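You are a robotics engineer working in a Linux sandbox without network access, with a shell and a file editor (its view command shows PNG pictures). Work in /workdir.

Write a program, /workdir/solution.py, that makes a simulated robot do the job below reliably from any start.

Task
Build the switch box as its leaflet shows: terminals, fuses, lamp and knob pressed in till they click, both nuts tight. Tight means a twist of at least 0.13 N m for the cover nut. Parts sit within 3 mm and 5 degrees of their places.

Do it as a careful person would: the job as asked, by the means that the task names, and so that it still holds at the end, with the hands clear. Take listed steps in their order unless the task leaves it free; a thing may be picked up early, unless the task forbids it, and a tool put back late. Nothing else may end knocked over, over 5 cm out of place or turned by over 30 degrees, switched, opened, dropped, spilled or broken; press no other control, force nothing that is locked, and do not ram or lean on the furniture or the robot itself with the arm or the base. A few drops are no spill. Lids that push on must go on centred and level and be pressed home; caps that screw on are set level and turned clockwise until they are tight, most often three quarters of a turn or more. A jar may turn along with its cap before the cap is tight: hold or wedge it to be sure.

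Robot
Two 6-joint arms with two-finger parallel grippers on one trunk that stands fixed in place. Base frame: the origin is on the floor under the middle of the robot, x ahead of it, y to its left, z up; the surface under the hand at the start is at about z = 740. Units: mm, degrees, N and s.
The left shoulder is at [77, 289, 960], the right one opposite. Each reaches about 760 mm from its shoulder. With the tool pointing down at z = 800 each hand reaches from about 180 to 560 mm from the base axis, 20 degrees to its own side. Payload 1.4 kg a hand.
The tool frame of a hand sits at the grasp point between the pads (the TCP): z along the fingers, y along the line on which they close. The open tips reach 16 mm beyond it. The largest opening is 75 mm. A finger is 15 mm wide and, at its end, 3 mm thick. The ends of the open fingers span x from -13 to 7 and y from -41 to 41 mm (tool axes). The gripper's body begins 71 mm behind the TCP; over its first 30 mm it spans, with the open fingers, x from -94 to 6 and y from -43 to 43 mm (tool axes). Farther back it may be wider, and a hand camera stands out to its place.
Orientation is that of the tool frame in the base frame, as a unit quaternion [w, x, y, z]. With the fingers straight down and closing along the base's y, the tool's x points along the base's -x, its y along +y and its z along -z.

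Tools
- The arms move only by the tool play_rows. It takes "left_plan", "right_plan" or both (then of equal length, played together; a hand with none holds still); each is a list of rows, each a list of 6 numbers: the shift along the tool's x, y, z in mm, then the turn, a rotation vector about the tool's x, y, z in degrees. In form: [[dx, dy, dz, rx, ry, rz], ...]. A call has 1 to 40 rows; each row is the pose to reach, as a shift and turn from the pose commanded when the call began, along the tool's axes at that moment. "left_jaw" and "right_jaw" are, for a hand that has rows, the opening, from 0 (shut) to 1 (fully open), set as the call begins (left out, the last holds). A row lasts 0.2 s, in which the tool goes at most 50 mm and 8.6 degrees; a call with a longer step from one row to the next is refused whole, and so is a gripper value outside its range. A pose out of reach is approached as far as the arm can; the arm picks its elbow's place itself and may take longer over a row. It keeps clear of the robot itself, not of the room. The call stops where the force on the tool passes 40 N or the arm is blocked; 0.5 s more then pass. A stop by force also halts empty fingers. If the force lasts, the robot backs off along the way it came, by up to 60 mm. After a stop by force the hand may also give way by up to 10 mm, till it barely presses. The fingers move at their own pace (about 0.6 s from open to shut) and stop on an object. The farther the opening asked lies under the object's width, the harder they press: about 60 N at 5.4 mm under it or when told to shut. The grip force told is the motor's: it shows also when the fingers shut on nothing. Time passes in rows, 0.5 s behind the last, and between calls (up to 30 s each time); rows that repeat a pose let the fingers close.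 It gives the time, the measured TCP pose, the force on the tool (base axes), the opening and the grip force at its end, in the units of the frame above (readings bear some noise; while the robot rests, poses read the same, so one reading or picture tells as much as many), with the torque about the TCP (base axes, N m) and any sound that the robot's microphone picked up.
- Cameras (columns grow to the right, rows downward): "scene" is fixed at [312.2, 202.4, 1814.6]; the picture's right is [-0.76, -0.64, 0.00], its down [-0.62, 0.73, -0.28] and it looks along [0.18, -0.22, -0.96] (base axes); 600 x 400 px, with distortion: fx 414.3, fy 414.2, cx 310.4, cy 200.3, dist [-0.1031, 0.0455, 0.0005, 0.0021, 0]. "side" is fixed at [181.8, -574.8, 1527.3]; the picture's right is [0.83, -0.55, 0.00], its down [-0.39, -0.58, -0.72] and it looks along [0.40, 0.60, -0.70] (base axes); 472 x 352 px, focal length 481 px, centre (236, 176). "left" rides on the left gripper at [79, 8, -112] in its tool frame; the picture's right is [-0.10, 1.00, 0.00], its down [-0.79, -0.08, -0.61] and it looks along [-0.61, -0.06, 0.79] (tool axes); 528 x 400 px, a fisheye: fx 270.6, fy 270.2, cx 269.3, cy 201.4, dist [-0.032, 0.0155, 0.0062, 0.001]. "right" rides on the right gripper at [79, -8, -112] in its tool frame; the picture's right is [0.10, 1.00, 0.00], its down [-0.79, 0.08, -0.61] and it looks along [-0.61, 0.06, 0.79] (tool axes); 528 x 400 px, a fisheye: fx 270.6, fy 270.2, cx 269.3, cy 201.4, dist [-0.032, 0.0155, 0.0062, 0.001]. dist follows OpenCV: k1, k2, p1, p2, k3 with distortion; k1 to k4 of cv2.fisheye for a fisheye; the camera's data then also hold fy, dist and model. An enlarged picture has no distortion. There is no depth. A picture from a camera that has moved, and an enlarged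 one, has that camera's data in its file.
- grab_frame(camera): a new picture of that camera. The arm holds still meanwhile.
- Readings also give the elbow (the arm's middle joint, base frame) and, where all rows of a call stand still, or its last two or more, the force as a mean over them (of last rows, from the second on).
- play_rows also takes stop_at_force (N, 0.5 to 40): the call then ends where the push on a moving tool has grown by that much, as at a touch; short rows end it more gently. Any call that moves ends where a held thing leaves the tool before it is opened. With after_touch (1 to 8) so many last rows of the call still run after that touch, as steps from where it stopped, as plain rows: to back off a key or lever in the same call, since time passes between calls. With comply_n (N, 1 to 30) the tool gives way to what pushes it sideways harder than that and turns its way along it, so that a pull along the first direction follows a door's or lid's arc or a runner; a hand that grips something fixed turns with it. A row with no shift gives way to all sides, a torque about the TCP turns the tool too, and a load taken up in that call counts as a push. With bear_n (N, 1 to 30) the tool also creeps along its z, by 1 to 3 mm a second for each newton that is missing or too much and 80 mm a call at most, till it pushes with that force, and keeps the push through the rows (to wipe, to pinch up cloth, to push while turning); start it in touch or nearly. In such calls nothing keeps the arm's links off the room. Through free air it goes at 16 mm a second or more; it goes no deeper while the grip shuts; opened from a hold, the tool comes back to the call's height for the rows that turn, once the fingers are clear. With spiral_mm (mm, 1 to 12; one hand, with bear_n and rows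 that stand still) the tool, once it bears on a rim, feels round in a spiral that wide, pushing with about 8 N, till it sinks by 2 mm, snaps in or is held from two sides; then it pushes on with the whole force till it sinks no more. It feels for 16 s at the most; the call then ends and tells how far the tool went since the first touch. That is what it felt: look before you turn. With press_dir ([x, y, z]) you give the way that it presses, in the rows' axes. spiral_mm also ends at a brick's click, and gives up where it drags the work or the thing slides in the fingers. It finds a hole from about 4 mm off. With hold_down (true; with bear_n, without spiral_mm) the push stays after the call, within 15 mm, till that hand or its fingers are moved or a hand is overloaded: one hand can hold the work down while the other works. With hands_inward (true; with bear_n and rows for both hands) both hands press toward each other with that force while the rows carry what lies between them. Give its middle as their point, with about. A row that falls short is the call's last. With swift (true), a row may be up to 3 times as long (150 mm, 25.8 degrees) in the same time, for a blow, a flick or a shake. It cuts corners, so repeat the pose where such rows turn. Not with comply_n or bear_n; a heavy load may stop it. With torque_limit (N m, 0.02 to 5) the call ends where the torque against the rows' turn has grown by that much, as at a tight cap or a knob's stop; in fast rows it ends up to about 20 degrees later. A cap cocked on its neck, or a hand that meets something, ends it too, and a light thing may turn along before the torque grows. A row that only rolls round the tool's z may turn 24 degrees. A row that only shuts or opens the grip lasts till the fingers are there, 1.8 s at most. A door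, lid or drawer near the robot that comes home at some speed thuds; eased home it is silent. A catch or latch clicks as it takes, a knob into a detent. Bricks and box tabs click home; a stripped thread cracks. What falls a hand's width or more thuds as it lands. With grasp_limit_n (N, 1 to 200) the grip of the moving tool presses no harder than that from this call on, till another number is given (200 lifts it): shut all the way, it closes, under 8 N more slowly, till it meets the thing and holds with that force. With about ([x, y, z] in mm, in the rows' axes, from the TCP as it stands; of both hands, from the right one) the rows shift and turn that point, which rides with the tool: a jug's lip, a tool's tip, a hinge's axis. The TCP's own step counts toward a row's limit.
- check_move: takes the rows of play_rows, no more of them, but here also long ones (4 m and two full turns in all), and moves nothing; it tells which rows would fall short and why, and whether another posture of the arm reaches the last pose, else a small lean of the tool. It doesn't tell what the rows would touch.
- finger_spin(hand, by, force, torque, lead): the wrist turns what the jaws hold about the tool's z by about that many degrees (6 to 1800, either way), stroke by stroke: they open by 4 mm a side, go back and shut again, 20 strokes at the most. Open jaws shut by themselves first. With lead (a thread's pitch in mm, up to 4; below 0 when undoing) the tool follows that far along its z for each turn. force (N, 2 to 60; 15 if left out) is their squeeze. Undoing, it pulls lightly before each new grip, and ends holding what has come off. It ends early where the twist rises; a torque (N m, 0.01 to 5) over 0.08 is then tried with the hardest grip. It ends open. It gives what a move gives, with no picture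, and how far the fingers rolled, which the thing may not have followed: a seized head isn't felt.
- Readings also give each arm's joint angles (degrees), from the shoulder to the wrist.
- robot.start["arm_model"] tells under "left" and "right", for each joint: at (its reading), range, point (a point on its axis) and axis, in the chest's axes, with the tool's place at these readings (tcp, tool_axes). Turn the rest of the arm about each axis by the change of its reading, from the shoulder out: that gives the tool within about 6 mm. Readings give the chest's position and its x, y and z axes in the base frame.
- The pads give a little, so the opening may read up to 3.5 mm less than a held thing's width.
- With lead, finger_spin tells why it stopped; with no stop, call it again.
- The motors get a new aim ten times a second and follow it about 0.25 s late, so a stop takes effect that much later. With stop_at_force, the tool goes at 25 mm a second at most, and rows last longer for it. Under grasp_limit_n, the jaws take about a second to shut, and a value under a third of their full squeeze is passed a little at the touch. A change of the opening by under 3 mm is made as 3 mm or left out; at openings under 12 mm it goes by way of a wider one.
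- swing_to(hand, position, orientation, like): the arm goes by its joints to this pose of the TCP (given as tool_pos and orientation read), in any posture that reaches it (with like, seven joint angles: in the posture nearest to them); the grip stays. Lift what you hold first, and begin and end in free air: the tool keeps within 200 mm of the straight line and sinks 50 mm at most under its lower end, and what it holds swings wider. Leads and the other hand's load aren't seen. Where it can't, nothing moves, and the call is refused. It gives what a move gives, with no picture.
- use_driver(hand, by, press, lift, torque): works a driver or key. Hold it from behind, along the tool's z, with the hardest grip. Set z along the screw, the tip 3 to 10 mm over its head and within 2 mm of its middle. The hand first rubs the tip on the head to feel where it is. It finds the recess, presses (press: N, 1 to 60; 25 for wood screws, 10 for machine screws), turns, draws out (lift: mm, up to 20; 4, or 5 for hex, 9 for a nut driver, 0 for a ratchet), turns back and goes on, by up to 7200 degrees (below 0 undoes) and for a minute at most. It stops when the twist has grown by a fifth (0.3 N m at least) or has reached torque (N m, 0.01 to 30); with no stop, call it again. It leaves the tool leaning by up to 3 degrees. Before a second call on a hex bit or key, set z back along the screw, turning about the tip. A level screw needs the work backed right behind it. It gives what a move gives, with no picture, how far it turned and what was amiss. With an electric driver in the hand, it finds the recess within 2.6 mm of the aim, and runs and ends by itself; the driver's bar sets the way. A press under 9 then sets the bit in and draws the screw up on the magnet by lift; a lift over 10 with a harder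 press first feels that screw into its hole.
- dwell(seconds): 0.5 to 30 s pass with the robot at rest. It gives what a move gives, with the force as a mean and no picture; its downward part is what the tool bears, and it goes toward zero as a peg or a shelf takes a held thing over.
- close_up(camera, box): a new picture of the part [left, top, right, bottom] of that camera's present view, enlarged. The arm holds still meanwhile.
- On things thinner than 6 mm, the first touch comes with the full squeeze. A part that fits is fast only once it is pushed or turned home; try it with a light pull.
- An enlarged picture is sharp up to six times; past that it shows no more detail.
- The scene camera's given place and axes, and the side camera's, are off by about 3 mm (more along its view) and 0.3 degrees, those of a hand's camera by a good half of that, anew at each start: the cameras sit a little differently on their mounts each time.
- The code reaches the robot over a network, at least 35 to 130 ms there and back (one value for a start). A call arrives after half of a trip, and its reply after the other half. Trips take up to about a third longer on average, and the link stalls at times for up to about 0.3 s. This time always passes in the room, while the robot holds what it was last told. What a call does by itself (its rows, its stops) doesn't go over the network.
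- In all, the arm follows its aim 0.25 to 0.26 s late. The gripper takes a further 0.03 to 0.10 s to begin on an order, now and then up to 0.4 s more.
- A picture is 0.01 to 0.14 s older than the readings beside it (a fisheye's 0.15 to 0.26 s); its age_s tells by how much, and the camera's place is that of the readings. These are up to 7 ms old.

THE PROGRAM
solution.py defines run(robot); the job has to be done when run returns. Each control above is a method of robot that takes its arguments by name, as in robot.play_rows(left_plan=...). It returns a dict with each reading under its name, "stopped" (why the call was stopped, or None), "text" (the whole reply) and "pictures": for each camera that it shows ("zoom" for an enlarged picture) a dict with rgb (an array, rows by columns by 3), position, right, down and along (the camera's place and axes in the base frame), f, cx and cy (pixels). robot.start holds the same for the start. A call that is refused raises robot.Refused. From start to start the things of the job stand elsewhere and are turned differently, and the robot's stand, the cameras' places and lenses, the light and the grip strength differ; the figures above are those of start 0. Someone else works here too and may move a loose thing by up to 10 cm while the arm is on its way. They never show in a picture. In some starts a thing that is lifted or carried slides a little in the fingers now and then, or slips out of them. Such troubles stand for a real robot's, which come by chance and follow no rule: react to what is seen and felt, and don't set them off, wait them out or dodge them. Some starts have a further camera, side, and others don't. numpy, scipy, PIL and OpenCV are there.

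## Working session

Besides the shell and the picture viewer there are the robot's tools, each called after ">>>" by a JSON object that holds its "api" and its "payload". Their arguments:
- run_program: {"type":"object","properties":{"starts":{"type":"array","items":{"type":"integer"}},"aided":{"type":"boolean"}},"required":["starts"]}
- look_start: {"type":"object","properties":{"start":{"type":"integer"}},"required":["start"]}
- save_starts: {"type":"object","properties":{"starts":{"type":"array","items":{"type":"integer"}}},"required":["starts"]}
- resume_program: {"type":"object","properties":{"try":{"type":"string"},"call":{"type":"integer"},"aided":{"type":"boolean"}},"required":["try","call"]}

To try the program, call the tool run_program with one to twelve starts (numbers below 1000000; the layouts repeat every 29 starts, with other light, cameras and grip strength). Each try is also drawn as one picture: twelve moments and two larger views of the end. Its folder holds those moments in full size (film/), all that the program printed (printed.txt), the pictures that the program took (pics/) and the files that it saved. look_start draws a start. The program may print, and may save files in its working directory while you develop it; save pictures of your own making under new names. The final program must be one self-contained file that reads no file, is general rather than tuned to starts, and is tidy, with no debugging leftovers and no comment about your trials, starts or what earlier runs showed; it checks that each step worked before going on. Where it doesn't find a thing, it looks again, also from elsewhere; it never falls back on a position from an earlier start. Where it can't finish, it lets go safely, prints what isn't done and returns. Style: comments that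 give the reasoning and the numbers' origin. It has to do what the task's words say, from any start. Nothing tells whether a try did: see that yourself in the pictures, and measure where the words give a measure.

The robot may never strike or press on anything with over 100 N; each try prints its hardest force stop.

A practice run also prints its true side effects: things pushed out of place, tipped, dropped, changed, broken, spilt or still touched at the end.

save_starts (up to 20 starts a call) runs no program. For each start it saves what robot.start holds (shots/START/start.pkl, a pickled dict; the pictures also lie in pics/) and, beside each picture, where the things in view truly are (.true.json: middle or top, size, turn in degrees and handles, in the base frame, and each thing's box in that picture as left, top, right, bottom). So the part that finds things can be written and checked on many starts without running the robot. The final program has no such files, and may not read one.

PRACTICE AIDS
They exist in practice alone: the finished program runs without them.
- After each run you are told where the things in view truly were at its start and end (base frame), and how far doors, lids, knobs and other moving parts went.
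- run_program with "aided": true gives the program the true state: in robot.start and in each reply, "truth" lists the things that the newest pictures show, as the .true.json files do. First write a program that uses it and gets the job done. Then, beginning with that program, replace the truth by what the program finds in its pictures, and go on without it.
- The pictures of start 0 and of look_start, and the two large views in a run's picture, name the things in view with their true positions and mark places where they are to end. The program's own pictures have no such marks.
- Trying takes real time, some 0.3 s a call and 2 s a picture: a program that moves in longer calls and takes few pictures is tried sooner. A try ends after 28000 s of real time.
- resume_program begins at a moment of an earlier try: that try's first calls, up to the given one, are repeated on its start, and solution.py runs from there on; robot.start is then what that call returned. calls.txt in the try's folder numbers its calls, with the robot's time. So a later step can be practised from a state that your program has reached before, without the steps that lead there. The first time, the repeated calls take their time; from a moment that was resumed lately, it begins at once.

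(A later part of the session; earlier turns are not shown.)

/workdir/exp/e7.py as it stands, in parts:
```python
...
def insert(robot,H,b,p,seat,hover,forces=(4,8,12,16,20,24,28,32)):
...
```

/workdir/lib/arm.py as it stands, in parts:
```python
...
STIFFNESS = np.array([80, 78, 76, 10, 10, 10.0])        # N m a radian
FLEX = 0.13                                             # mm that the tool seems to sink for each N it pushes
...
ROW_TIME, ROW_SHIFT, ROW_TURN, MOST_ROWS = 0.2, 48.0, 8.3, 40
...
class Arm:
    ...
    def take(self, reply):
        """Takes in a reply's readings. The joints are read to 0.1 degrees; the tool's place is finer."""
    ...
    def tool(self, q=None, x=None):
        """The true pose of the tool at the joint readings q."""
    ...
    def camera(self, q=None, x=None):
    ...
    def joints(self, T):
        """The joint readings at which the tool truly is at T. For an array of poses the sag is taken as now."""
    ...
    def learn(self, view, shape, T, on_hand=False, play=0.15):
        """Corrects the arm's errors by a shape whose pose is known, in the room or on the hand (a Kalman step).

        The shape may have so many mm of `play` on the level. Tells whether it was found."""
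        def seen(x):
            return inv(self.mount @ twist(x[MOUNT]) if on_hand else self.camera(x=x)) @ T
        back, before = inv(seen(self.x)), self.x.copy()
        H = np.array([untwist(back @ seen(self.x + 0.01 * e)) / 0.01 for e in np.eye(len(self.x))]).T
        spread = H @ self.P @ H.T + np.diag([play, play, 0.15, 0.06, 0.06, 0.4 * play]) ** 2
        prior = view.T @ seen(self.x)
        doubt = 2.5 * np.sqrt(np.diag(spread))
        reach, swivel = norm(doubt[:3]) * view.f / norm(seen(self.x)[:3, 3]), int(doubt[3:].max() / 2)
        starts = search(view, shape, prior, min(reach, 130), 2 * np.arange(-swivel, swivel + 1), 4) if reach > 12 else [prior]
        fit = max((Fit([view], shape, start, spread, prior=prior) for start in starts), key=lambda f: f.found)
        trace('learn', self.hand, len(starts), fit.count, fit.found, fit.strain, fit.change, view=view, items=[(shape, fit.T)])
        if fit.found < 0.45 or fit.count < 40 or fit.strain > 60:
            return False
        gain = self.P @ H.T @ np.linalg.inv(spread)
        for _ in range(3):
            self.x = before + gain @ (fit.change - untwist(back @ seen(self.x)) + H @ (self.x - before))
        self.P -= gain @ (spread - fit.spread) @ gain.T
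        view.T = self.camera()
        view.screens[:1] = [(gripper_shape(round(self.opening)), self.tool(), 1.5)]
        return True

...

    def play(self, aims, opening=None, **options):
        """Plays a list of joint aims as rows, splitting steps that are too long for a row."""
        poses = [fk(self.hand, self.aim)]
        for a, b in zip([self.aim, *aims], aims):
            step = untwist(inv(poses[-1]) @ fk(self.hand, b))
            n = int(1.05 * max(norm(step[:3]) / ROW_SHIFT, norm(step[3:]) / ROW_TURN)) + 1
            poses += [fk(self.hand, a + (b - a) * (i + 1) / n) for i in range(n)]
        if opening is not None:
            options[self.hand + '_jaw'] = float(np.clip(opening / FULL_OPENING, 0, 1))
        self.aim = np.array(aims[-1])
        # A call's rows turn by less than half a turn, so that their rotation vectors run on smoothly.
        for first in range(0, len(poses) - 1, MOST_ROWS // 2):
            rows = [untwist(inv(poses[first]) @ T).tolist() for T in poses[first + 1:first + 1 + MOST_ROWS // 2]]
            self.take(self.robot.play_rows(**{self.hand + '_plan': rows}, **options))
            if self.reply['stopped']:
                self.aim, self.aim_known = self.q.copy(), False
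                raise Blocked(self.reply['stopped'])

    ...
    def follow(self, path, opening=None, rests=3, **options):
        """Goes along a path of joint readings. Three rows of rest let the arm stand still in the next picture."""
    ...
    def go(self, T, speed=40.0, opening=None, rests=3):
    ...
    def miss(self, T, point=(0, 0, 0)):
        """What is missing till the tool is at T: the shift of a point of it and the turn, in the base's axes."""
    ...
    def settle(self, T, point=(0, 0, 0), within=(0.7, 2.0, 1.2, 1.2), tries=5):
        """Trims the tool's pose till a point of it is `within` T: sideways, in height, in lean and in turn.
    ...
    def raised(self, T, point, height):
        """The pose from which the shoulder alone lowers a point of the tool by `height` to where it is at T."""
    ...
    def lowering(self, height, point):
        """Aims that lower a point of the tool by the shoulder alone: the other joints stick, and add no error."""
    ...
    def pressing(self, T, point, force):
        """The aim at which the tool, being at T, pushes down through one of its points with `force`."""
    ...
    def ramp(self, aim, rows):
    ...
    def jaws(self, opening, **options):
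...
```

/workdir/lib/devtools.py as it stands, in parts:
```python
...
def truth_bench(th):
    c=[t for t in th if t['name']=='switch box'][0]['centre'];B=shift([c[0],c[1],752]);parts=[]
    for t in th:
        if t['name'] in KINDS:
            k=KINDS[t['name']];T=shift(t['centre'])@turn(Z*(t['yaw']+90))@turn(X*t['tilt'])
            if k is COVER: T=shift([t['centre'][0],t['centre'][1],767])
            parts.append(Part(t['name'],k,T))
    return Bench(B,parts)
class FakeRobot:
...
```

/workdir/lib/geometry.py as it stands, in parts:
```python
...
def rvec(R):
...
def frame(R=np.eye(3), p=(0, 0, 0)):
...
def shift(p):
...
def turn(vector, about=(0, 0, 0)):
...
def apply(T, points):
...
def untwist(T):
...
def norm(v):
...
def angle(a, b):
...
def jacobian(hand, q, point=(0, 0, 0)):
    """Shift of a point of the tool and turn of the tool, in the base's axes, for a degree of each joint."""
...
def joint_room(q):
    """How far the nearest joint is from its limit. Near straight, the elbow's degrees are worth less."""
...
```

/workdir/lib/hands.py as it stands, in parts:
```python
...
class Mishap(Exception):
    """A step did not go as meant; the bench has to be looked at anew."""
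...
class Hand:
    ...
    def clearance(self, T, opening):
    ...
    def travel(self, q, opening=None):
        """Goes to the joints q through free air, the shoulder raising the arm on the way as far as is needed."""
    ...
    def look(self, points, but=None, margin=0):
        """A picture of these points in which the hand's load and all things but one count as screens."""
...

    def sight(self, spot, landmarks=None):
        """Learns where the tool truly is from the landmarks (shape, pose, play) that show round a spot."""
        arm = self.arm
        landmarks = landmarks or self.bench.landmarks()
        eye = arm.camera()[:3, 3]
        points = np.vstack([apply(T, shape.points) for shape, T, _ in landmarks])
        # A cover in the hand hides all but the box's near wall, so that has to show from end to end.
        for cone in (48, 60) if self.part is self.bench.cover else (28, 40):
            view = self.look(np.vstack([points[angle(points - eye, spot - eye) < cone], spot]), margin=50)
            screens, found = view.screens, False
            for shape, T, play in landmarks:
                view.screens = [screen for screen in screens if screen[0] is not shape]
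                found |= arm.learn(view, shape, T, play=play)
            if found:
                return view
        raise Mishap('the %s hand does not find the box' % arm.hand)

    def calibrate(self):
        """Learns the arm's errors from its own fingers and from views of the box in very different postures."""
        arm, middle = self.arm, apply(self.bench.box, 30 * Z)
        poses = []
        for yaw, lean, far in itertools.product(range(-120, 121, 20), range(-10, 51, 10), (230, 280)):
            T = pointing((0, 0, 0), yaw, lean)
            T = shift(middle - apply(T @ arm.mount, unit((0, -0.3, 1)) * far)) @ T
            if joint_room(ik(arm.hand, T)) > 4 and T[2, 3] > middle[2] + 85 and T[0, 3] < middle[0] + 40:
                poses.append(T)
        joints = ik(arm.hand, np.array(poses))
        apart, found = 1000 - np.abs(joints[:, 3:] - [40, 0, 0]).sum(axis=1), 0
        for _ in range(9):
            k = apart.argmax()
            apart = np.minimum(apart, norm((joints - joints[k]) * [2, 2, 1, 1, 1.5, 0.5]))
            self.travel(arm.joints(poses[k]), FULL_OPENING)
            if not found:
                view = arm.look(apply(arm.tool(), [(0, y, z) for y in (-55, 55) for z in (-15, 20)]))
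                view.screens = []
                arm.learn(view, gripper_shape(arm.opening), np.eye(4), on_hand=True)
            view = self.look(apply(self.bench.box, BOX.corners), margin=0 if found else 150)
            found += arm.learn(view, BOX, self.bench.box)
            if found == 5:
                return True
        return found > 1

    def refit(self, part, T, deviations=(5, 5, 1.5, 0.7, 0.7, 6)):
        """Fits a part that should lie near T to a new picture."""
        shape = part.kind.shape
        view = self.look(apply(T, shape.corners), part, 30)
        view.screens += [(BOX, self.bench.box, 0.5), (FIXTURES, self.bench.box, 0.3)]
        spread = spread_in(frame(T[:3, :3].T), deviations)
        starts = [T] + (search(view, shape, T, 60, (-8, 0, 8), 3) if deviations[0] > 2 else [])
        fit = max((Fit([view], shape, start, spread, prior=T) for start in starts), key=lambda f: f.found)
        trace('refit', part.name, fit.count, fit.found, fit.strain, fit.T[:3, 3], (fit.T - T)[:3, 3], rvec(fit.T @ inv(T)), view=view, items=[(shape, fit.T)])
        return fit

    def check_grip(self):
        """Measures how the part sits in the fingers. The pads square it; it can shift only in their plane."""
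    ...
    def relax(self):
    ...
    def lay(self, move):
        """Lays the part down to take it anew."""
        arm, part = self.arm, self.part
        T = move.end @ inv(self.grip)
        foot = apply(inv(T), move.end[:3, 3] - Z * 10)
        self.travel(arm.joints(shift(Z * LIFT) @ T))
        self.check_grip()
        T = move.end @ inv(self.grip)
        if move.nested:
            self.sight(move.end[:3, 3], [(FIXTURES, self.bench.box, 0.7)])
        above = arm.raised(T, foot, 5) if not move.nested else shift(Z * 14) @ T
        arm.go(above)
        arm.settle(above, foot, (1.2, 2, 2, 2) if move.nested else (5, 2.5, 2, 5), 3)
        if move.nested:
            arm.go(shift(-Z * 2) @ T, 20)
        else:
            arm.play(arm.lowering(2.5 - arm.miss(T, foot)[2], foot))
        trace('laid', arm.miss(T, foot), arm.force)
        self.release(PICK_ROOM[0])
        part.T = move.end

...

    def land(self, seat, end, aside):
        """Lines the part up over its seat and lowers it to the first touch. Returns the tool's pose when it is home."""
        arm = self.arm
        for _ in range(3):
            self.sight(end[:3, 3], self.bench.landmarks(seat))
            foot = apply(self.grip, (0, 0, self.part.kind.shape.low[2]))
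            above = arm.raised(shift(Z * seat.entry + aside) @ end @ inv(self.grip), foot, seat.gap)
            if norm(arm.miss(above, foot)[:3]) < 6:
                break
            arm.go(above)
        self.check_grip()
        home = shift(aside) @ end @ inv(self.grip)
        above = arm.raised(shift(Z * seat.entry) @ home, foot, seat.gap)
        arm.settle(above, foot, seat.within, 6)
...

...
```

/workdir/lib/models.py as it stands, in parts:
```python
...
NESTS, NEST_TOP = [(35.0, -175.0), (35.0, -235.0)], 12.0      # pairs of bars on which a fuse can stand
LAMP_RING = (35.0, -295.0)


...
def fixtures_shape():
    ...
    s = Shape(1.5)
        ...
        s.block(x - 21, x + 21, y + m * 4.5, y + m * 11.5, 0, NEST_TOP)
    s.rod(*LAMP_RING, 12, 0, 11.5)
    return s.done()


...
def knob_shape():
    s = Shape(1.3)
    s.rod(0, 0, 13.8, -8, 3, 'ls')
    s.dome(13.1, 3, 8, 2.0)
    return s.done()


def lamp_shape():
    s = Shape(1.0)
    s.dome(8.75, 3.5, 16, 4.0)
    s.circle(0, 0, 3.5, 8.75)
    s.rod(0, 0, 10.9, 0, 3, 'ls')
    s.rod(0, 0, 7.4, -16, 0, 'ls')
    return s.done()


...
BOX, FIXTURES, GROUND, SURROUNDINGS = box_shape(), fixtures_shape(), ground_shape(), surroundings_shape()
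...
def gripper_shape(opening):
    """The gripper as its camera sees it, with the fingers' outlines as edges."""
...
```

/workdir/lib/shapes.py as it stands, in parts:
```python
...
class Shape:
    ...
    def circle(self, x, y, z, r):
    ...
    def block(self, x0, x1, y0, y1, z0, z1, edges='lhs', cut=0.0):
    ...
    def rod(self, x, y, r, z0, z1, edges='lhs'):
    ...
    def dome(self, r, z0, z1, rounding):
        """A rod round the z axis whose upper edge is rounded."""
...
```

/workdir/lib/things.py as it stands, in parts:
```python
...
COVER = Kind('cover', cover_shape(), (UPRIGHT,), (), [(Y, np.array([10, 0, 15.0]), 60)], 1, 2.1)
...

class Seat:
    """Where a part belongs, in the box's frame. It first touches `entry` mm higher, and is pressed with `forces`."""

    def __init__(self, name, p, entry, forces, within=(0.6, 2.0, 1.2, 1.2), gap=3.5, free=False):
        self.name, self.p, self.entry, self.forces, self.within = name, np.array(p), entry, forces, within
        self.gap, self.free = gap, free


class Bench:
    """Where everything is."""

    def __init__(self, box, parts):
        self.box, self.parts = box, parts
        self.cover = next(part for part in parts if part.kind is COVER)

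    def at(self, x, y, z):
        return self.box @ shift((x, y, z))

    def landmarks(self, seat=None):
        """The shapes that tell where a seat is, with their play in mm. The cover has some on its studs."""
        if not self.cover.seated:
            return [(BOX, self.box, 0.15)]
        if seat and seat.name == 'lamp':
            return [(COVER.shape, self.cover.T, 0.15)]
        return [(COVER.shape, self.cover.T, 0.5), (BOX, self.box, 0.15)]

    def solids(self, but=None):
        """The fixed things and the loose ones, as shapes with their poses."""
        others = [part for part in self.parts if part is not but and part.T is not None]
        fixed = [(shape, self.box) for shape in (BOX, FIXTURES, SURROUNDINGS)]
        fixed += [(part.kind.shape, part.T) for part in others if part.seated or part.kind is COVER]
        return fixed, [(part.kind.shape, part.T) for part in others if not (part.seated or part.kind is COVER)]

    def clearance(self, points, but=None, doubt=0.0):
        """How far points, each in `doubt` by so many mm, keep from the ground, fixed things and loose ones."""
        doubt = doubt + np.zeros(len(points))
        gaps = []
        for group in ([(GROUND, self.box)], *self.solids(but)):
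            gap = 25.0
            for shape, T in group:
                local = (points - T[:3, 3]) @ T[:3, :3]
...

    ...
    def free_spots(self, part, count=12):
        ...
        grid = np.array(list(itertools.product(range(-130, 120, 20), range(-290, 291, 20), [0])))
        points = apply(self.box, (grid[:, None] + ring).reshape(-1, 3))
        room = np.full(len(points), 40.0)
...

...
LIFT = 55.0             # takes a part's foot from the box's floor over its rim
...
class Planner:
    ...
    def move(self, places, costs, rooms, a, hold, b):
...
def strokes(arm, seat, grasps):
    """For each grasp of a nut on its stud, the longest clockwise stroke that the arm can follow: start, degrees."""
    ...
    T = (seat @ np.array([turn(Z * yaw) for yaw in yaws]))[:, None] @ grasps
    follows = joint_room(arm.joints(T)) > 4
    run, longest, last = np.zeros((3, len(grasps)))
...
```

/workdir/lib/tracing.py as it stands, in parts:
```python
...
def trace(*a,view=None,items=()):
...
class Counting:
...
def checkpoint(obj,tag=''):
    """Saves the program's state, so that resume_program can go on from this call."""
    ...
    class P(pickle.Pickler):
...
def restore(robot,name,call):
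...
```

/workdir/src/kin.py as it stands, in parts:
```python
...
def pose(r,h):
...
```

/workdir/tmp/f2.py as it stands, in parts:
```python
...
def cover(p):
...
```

```bash
cd /workdir; python3 - <<'E'
s=open('lib/models.py').read()
s=s.replace('''    s.dome(8.75, 3.5, 16, 4.0)
    s.circle(0, 0, 3.5, 8.75)
    s.rod(0, 0, 10.9, 0, 3, 'ls')
''','''    s.dome(8.8, 3.8, 16, 4.1)
    s.circle(0, 0, 3.8, 8.8)
    s.rod(0, 0, 10.95, 0, 2.5, 'ls')
    s.circle(0, 0, 3.1, 10.45)
''').replace("s.rod(0, 0, 13.8, -8, 3, 'ls')\n    s.dome(13.1, 3, 8, 2.0)","s.rod(0, 0, 13.7, -8, 3, 'ls')\n    s.dome(13.1, 3, 8, 1.8)")
s=s.replace('''    s.rod(*LAMP_RING, 12, 0, 11.5)
''','''    s.rod(*LAMP_RING, 12, 0, 11.5)
    s.block(*np.add(np.repeat(COVER_REST, 2), (-58, 58, -70, 70)), 0, NEST_TOP, '')
''').replace("LAMP_RING = (35.0, -295.0)\n","LAMP_RING, COVER_REST = (35.0, -295.0), (85.0, 225.0)\n")
open('lib/models.py','w').write(s)

s=open('lib/arm.py').read()
s=s.replace("The shape may have so many mm of `play` on the level. Tells whether it was found.","The shape may have so many mm of `play` on the level. Returns the pose that it is seen in, if it is.")
s=s.replace('''fit.strain > 60:
            return False''','''fit.strain > 60:
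            return None''')
s=s.replace('''        view.T = self.camera()
        view.screens[:1] = [(gripper_shape(round(self.opening)), self.tool(), 1.5)]
        return True''','''        return self.camera() @ inv(view.T) @ fit.T''')
s=s.replace('''    def play(self, aims, opening=None, **options):''','''    def play(self, aims, opening=None, **options):''')
s=s.replace("n = int(1.05 * max(norm(step[:3]) / ROW_SHIFT, norm(step[3:]) / ROW_TURN)) + 1","n = int(1.05 * max(norm(step[:3]) / ROW_SHIFT, norm(step[3:]) / ROW_TURN) / (3 if 'swift' in options else 1)) + 1")
s=s.replace('''        # A call's rows turn by less than half a turn, so that their rotation vectors run on smoothly.
        for first in range(0, len(poses) - 1, MOST_ROWS // 2):
            rows = [untwist(inv(poses[first]) @ T).tolist() for T in poses[first + 1:first + 1 + MOST_ROWS // 2]]
            self.take(self.robot.play_rows(**{self.hand + '_plan': rows}, **options))
''','''        while len(poses) > 1:
            # A call's rows turn by less than half a turn, so that their rotation vectors run on smoothly.
            rows = (untwist(inv(poses[0]) @ T) for T in poses[1:1 + MOST_ROWS])
            rows = [row.tolist() for row in itertools.takewhile(lambda row: norm(row[3:]) < 155, rows)]
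            poses = poses[len(rows):]
            self.take(self.robot.play_rows(**{self.hand + '_plan': rows}, **options))
''')
open('lib/arm.py','w').write(s)

s=open('lib/things.py').read()
a=s.index('class Seat:');b=s.index('    def clearance(self, points')
s=s[:a]+'''class Seat:
    """Where a part belongs, in the box's frame, and how it gets there.

    It is lined up `gap` mm over its first touch, which is `entry` mm over the seat. It then slides freely down
    to `loose` mm over the seat, and is pressed home with `forces`."""

    def __init__(self, p, entry, loose, forces, within=(0.6, 2.0, 1.2, 1.2), gap=3.5):
        self.T, self.entry, self.loose, self.forces = shift(p), entry, loose, forces
        self.within, self.gap = within, gap


class Bench:
    """Where everything is. The box stands loose on the board, and is in `doubt` by some mm after a touch."""

    def __init__(self, board, box, parts):
        self.board, self.box, self.parts, self.doubt = board, box, parts, 0.3
        self.cover = next(part for part in parts if part.kind is COVER)

    def at(self, x, y, z):
        return self.board @ shift((x, y, z))

    def landmark(self):
        """The shape that tells best where the box is, and its pose."""
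        return (COVER.shape, self.cover.T) if self.cover.seated else (BOX, self.box)

    def move_box(self, old, new):
        """Moves the box, with all that is in it, on the level as a landmark has moved."""
        change = shift((new - old)[:3, 3] * [1, 1, 0]) @ turn(Z * rvec(new @ inv(old))[2], old[:3, 3])
        self.box, self.doubt = change @ self.box, 0.3
        for part in self.parts:
            if part.seated:
                part.T = change @ part.T

    def solids(self, but=None):
        """The fixed things and the loose ones, as shapes with their poses."""
        others = [part for part in self.parts if part is not but and part.T is not None]
        fixed = [(BOX, self.box), (FIXTURES, self.board), (SURROUNDINGS, self.board)]
        fixed += [(part.kind.shape, part.T) for part in others if part.seated or part.kind is COVER]
        return fixed, [(part.kind.shape, part.T) for part in others if not (part.seated or part.kind is COVER)]

'''+s[b:]
s=s.replace("([(GROUND, self.box)]","([(GROUND, self.board)]").replace("points = apply(self.box, (grid","points = apply(self.board, (grid")
s=s.replace("follows = joint_room(arm.joints(T)) > 4","follows = joint_room(arm.joints(T)) > 5")
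open('lib/things.py','w').write(s)

s=open('lib/hands.py').read()
a=s.index('    def sight(');b=s.index('    def calibrate(')
s=s[:a]+'''    def sight(self, spot):
        """Learns where the tool and the box truly are from what shows of the box round a spot."""
        arm = self.arm
        shape, T = self.bench.landmark()
        eye, points = arm.camera()[:3, 3], apply(T, shape.points)
        # A cover in the hand hides all but the box's near wall, so that has to show from end to end.
        for cone, doubt in ((48, 0), (60, 3)) if self.part is self.bench.cover else ((30, 0), (42, 3)):
            view = self.look(np.vstack([points[angle(points - eye, spot - eye) < cone], spot]), margin=50)
            view.screens = [screen for screen in view.screens if screen[0] is not shape]
            view.screens += [] if shape is BOX else [(BOX, self.bench.box, 0.5)]
            seen = arm.learn(view, shape, T, play=self.bench.doubt + doubt)
            if seen is not None:
                self.bench.move_box(T, seen)
                trace('box', untwist(inv(self.bench.board) @ self.bench.box))
                return
        raise Mishap('the %s hand does not find the box' % arm.hand)

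'''+s[b:]
s=s.replace("found += arm.learn(view, BOX, self.bench.box)","found += arm.learn(view, BOX, self.bench.box) is not None")
s=s.replace("(FIXTURES, self.bench.box, 0.3)","(FIXTURES, self.bench.board, 0.3)")
s=s.replace("            self.sight(move.end[:3, 3], [(FIXTURES, self.bench.box, 0.7)])","            arm.learn(self.look(apply(move.end, 2 * part.kind.shape.corners)), FIXTURES, self.bench.board, play=0.7)")
a=s.index('    def land(')
s=s[:a]+'''    def land(self, seat, end, aside=0.0):
        """Lines the part up over its seat, at `end` in the box's frame, and lowers it a little past the first touch.

        Returns the tool's pose when the part is home, and the part's foot in the tool's frame."""
        arm, bench = self.arm, self.bench

        def poised():
            foot = apply(self.grip, (0, 0, self.part.kind.shape.low[2]))
            return arm.raised(bench.box @ shift((aside, 0, seat.entry)) @ end @ inv(self.grip), foot, seat.gap), foot
        for _ in range(3):
            self.sight((bench.box @ end)[:3, 3])
            if norm(arm.miss(*poised())[:3]) < 6:
                break
            arm.go(poised()[0])
        self.check_grip()
        above, foot = poised()
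        arm.settle(above, foot, seat.within, 6)
        arm.play(arm.lowering(seat.gap + 7 - arm.miss(above, foot)[2], foot))
        bench.doubt = 2.0
        trace('landed', arm.miss(bench.box @ end @ inv(self.grip), foot), arm.force, arm.q)
        return bench.box @ shift((aside, 0, 0)) @ end @ inv(self.grip), foot

    def press(self, home, foot, force, height=0.0):
        """Presses the part down toward a height over its seat. Returns the height that it has got to."""
        self.arm.ramp(self.arm.pressing(shift(Z * height) @ home, foot, force), 3)
        trace('press', force, self.arm.miss(home, foot), self.arm.force, self.arm.sounds)
        return FLEX * force - self.arm.miss(home, foot)[2]

    def enter(self, seat, end):
        """Gets the part started on its seat, trying a little to each side in turn, and slides it as far as it goes."""
        arm = self.arm
        self.travel(arm.joints(shift(Z * LIFT) @ self.bench.box @ end @ inv(self.grip)))
        for aside in (0, -0.6, 0.6, 0, -1.2, 1.2, 0, -1.8, 1.8):
            home, foot = self.land(seat, end, aside)
            arm.sounds.clear()
            height = -arm.miss(home, foot)[2]
            # A chamfer may need a push to guide the part in.
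            for force in (2, 7) if seat.forces else (2,):
                if height > seat.entry - 1.8:
                    height = self.press(home, foot, force, seat.entry - 2)
            if height < seat.entry - 1.8:
                if height > seat.loose + 3:
                    arm.go(shift(Z * seat.loose) @ home, 25)
                    trace('slid', arm.miss(home, foot), arm.force)
                return home, foot
            self.relax()
            arm.go(arm.raised(shift(Z * seat.entry) @ home, foot, seat.gap), 25)
        raise Mishap('the %s does not go in' % self.part.name)

    def seat(self, seat, end):
        """Puts the part on its seat and presses it home."""
        home, foot = self.enter(seat, end)
        for force in seat.forces or (3,):
            height = self.press(home, foot, force)
            if self.arm.sounds:
                return True
        return height < 2.5
'''
open('lib/hands.py','w').write(s)
s=open('lib/devtools.py').read()
s=s.replace("return Bench(B,parts)","return Bench(B,B,parts)")
open('lib/devtools.py','w').write(s)
E
cat > exp/e11.py <<'E'
import sys;sys.path.insert(0,'/workdir/lib')
from devtools import *
from hands import *
from tracing import *
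def nuttruth(r):
    t=r.truth if isinstance(r.truth,list) else r.truth['things']
    return [{k:v for k,v in x.items() if k not in('size','box','name')} for x in t if x['name']=='cover nut' and x['centre'][2]>780]
def wrench(a,foot,sense):
    J=jacobian(a.hand,a.q,foot);d=a.aim-a.q-np.where(sense>0,a.lead[1],a.lead[0])
    return np.linalg.solve(np.c_[np.degrees(J[:3]).T/1000,J[3:].T],np.radians(d)*STIFFNESS)
def run(robot):
    b,H,h,m,seat,end,deg=restore(robot,'016_start5',210);a=h.arm;R=a.robot
    b.board=b.box;b.doubt=3
    seat=Seat((0,76,52.4),13,13,())
    st,deg=strokes(a,b.box@seat.T,inv(h.grip)[None]);st,deg=st[0],deg[0];trace('stroke',st,deg,m.grasp)
    end=seat.T@turn(Z*st)
    h.travel(a.joints(shift(Z*LIFT)@b.box@end@inv(h.grip)))
    home,foot=h.land(seat,end)
    hgt=h.press(home,foot,2,max(0,-a.miss(home,foot)[2]-3))
    h.sight(home[:3,3]);h.check_grip();trace('nut at',untwist(inv(b.box)@a.tool()@h.grip),nuttruth(R))
    checkpoint((b,H,h,seat,st,deg),'on stud')
    for k in range(3):
        hgt=(inv(b.box)@a.tool()@h.grip)[2,3]-52.4
        def path(y0,y1,hg,step): return [a.joints(b.box@shift(Z*hg)@seat.T@turn(Z*y)@inv(h.grip)) for y in np.linspace(y0,y1,int(abs(y1-y0)/step)+2)[1:]]
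        a.load=(-2,foot);P=path(st,st-deg,hgt,7.5);a.follow(P,rests=2)
        trace('stroke',k,untwist(inv(b.box)@a.tool()@h.grip),wrench(a,foot,P[-1]-P[-2]),a.reply['left_wrist_torque'],a.sounds,a.opening)
        a.load=(0,None);h.relax();a.jaws(21.4+9)
        b.doubt=2;h.sight(home[:3,3]);trace('  truth',nuttruth(R))
        a.follow(path(st-deg,st,hgt,20),swift=True)
        T=b.box@shift(Z*hgt)@seat.T@turn(Z*st)@inv(h.grip);trace('back',a.miss(T,foot))
        a.jaws(0);trace('shut',a.opening)
        checkpoint((b,H,h,seat,st,deg),'regripped')
E
cp exp/e11.py solution.py; python3 -c "
import sys;sys.path.insert(0,'lib')
import hands"
```

```text
(no output)
```

>>> {"api": "resume_program", "payload": {"try": "016_start5", "call": 210, "aided": true}}

```text
start 5: the program ran to its end; ended at 388 s after 40 calls; force stops 0; side effects: none; picture: runs/021_start5/film.png
truly, at the start (base frame, mm): cable grommet middle [409.0, -7.0, 765.0], turned -76.0 degrees; cable grommet middle [440.0, 126.0, 765.0], turned 72.0 degrees; cover panel middle [606.0, 195.0, 776.0], turned -90.0 degrees; grey terminal middle [647.0, -292.0, 759.0], turned 33.0 degrees; blue terminal middle [421.0, -270.0, 766.0], turned -90.0 degrees; green terminal middle [448.0, -197.0, 759.0], turned 89.0 degrees; fuse carrier middle [559.0, -173.0, 761.0], turned -89.0 degrees; cover nut middle [407.0, 285.0, 759.0], turned -71.0 degrees; fuse carrier middle [556.0, -265.0, 768.0], turned -90.0 degrees; cover nut middle [343.0, -273.0, 747.0], turned -23.0 degrees; pilot lamp middle [556.0, -325.0, 768.0], turned 90.0 degrees; fluted knob middle [479.0, -266.0, 760.0], turned 68.0 degrees; switch box middle [521.0, -30.0, 781.0], turned -90.0 degrees; assembly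 board middle [521.0, -30.0, 752.0], turned -90.0 degrees
truly, at the end (base frame, mm): cable grommet middle [494.0, -114.0, 781.0], turned -98.0 degrees; cable grommet middle [520.0, 64.0, 781.0], turned 82.0 degrees; cover panel middle [537.0, -29.0, 806.0], turned -98.0 degrees; grey terminal middle [647.0, -292.0, 759.0], turned 32.0 degrees; blue terminal middle [421.0, -270.0, 766.0], turned -90.0 degrees; green terminal middle [448.0, -197.0, 759.0], turned 89.0 degrees; fuse carrier middle [559.0, -173.0, 761.0], turned -89.0 degrees; cover nut middle [511.0, 52.0, 803.0], turned -79.0 degrees; fuse carrier middle [556.0, -265.0, 768.0], turned -90.0 degrees; cover nut middle [343.0, -273.0, 747.0], turned -23.0 degrees; pilot lamp middle [496.0, -63.0, 797.0], turned -80.0 degrees; fluted knob middle [507.0, 15.0, 806.0], turned 147.0 degrees; switch box middle [537.0, -29.0, 781.0], turned -98.0 degrees; assembly board middle [521.0, -30.0, 752.0], turned -90.0 degrees; switch box leaflet middle [816.0, -63.0, 873.0], turned -85.0 degrees; folded work shirt middle [489.0, 496.0, 769.0], turned -89.0 degrees
```

```bash
cd /workdir && wc -l lib/*.py && cat exp/e11.py
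```

```text
  251 lib/arm.py
   45 lib/devtools.py
  160 lib/geometry.py
  254 lib/hands.py
  206 lib/models.py
  124 lib/shapes.py
  295 lib/things.py
   53 lib/tracing.py
  191 lib/vision.py
 1579 total
import sys;sys.path.insert(0,'/workdir/lib')
from devtools import *
from hands import *
from tracing import *
def nuttruth(r):
    t=r.truth if isinstance(r.truth,list) else r.truth['things']
    return [{k:v for k,v in x.items() if k not in('size','box','name')} for x in t if x['name']=='cover nut' and x['centre'][2]>780]
def wrench(a,foot,sense):
    J=jacobian(a.hand,a.q,foot);d=a.aim-a.q-np.where(sense>0,a.lead[1],a.lead[0])
    return np.linalg.solve(np.c_[np.degrees(J[:3]).T/1000,J[3:].T],np.radians(d)*STIFFNESS)
def run(robot):
    b,H,h,m,seat,end,deg=restore(robot,'016_start5',210);a=h.arm;R=a.robot
    b.board=b.box;b.doubt=3
    seat=Seat((0,76,52.4),13,13,())
    st,deg=strokes(a,b.box@seat.T,inv(h.grip)[None]);st,deg=st[0],deg[0];trace('stroke',st,deg,m.grasp)
    end=seat.T@turn(Z*st)
    h.travel(a.joints(shift(Z*LIFT)@b.box@end@inv(h.grip)))
    home,foot=h.land(seat,end)
    hgt=h.press(home,foot,2,max(0,-a.miss(home,foot)[2]-3))
    h.sight(home[:3,3]);h.check_grip();trace('nut at',untwist(inv(b.box)@a.tool()@h.grip),nuttruth(R))
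    checkpoint((b,H,h,seat,st,deg),'on stud')
    for k in range(3):
        hgt=(inv(b.box)@a.tool()@h.grip)[2,3]-52.4
        def path(y0,y1,hg,step): return [a.joints(b.box@shift(Z*hg)@seat.T@turn(Z*y)@inv(h.grip)) for y in np.linspace(y0,y1,int(abs(y1-y0)/step)+2)[1:]]
        a.load=(-2,foot);P=path(st,st-deg,hgt,7.5);a.follow(P,rests=2)
        trace('stroke',k,untwist(inv(b.box)@a.tool()@h.grip),wrench(a,foot,P[-1]-P[-2]),a.reply['left_wrist_torque'],a.sounds,a.opening)
        a.load=(0,None);h.relax();a.jaws(21.4+9)
        b.doubt=2;h.sight(home[:3,3]);trace('  truth',nuttruth(R))
        a.follow(path(st-deg,st,hgt,20),swift=True)
        T=b.box@shift(Z*hgt)@seat.T@turn(Z*st)@inv(h.grip);trace('back',a.miss(T,foot))
        a.jaws(0);trace('shut',a.opening)
        checkpoint((b,H,h,seat,st,deg),'regripped')
```

```bash
cd /workdir && grep -v lead runs/021_start5/trace.txt | cut -c1-220 | head -120; ls runs/021_start5 runs/021_start5/dbg
```

```text
[210 387s] stroke 138.00 162.00 [[ 0.    1.    0.    0.  ]
 [ 0.94  0.   -0.34  4.1 ]
 [-0.34  0.   -0.94 13.78]
 [ 0.    0.    0.    1.  ]] 
[212 399s] learn left 4 202 0.89 3.38 [ 3.31 -1.92  1.05  0.05  0.06 -0.11]  #64
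[212 399s] box [ 3.03 -1.7   0.    0.    0.   -0.13] 
[214 404s] learn left 1 197 0.89 21.65 [-2.69  1.6  -1.51  0.07  0.2   0.18]  #65
[214 404s] box [ 2.75 -1.56  0.    0.    0.   -0.01] 
[215 406s] grip cover nut 20.50 92 0.60 0.07 [ 0.32 -0.01 -0.25  0.18 -0.18 -0.07]  #66
[215 406s]   settle 0 [-6.09  2.65  0.79 -0.02  0.31  0.06] 
[216 408s]   settle 1 [-3.    1.58 -0.22 -0.04  0.21  0.09] 
[217 410s]   settle 2 [ 1.17 -0.73 -2.79 -0.1   0.12  0.09] 
[218 411s]   settle 3 [ 1.68 -1.26  0.01 -0.29 -0.25 -0.48] 
[219 413s]   settle 4 [-0.33 -0.32  1.56 -0.31 -0.27 -0.39] 
[220 417s]   settle 5 [ 2.34 -0.8   0.9  -0.34 -0.33 -0.34] 
[221 419s]   settle 6 [-2.91  2.68 -2.09  0.2   0.54 -0.33] 
[222 423s] landed [ -3.33   2.9  -13.2    0.14   0.49  -0.37] [ 2.4 -2.2  3.7] [-31.6   66.9   32.7   74.19  18.3   80.2 ] 
[223 427s] press 2 [ -2.44   2.37 -12.36   0.32   0.77  -0.36] [ 5.7 -3.7  7.6] [] 
[224 428s] learn left 3 193 0.60 21.66 [-0.68  0.73 -1.72 -0.03  0.2   0.72]  #67
[224 428s] box [ 2.23 -0.84  0.    0.    0.    0.71] 
[225 429s] grip cover nut 20.50 92 0.60 0.01 [-0.01 -0.03  0.06 -0.02 -0.21  0.01]  #68
[225 429s] nut at [  3.94  72.91  66.2   -1.31  -0.31 137.64] [{'centre': [523.0, 44.0, 817.0], 'yaw': 49.0, 'tilt': 1, 'foot_top_z': [810.0, 825.0]}] 
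[225 429s] CKPT 225 on stud t= 347.40 
[227 448s] stroke 0 [ -5.37  77.65  64.95   1.07   1.02 -24.21] [-9.69  3.89 -4.91 -1.42 -2.74  0.63] [0.04, -0.03, 0.05] [] 20.50 
[230 454s] learn left 3 290 0.90 2.67 [-1.98  0.92 -0.87 -0.04  0.03 -0.12]  #69
[230 454s] box [ 0.56 -0.03  0.    0.    0.    0.61] 
[230 454s]   truth [{'centre': [484.0, 51.0, 803.0], 'yaw': -68.0, 'tilt': 180, 'foot_top_z': [796.0, 811.0]}] 
[232 457s] back [-0.58 -5.88 -0.56 -0.64  0.04 -1.34] 
[233 458s] shut 0.00 
[233 458s] CKPT 233 regripped t= 361.20 
[235 468s] stroke 1 [ -7.87  77.36  56.46   1.31   1.41 -24.59] [ 26.25 -11.48   5.18   3.34   6.95  -1.43] [0.03, -0.02, 0.01] [] 0.00 
[238 474s] learn left 3 277 0.87 5.99 [ 3.18 -1.05 -0.53 -0.17 -0.2  -0.85]  #70
[238 474s] box [ 3.15 -0.66  0.    0.    0.   -0.21] 
[238 474s]   truth [{'centre': [476.0, 54.0, 803.0], 'yaw': -69.0, 'tilt': 180, 'foot_top_z': [796.0, 811.0]}] 
[240 483s] back [-1.21 -5.24  1.28 -0.69  0.04 -1.48] 
[241 484s] shut 0.00 
[241 484s] CKPT 241 regripped t= 374.60 
[243 489s] stroke 2 [ -3.15  75.31  55.97   1.05   0.74 -24.57] [-34.32  15.17  -7.58  -4.51  -9.13   2.02] [0.02, -0.06, -0.01] [] 0.00 
[246 494s] learn left 4 272 0.30 11.48 [ 6.3  -1.4  -0.44  0.02 -0.13 -1.03]  #71
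[247 496s] learn left 4 272 0.88 9.01 [ 8.41 -0.79 -1.06 -0.03 -0.06 -3.86]  #72
[247 496s] box [11.36 -1.4   0.    0.    0.   -4.05] 
[247 496s]   truth [{'centre': [485.0, 58.0, 803.0], 'yaw': -69.0, 'tilt': 180, 'foot_top_z': [796.0, 811.0]}] 
[249 504s] back [ -8.81  -1.16 -18.31   0.99   2.44  -1.46] 
[250 507s] shut 0.00 
[250 507s] CKPT 250 regripped t= 387.90 
runs/021_start5:
calls.txt
ckpt
dbg
film
film.png
pics
printed.txt
solution.py
trace.txt

runs/021_start5/dbg:
064.jpg
064.pkl
065.jpg
065.pkl
066.jpg
066.pkl
067.jpg
067.pkl
068.jpg
068.pkl
069.jpg
069.pkl
070.jpg
070.pkl
071.jpg
071.pkl
072.jpg
072.pkl
```

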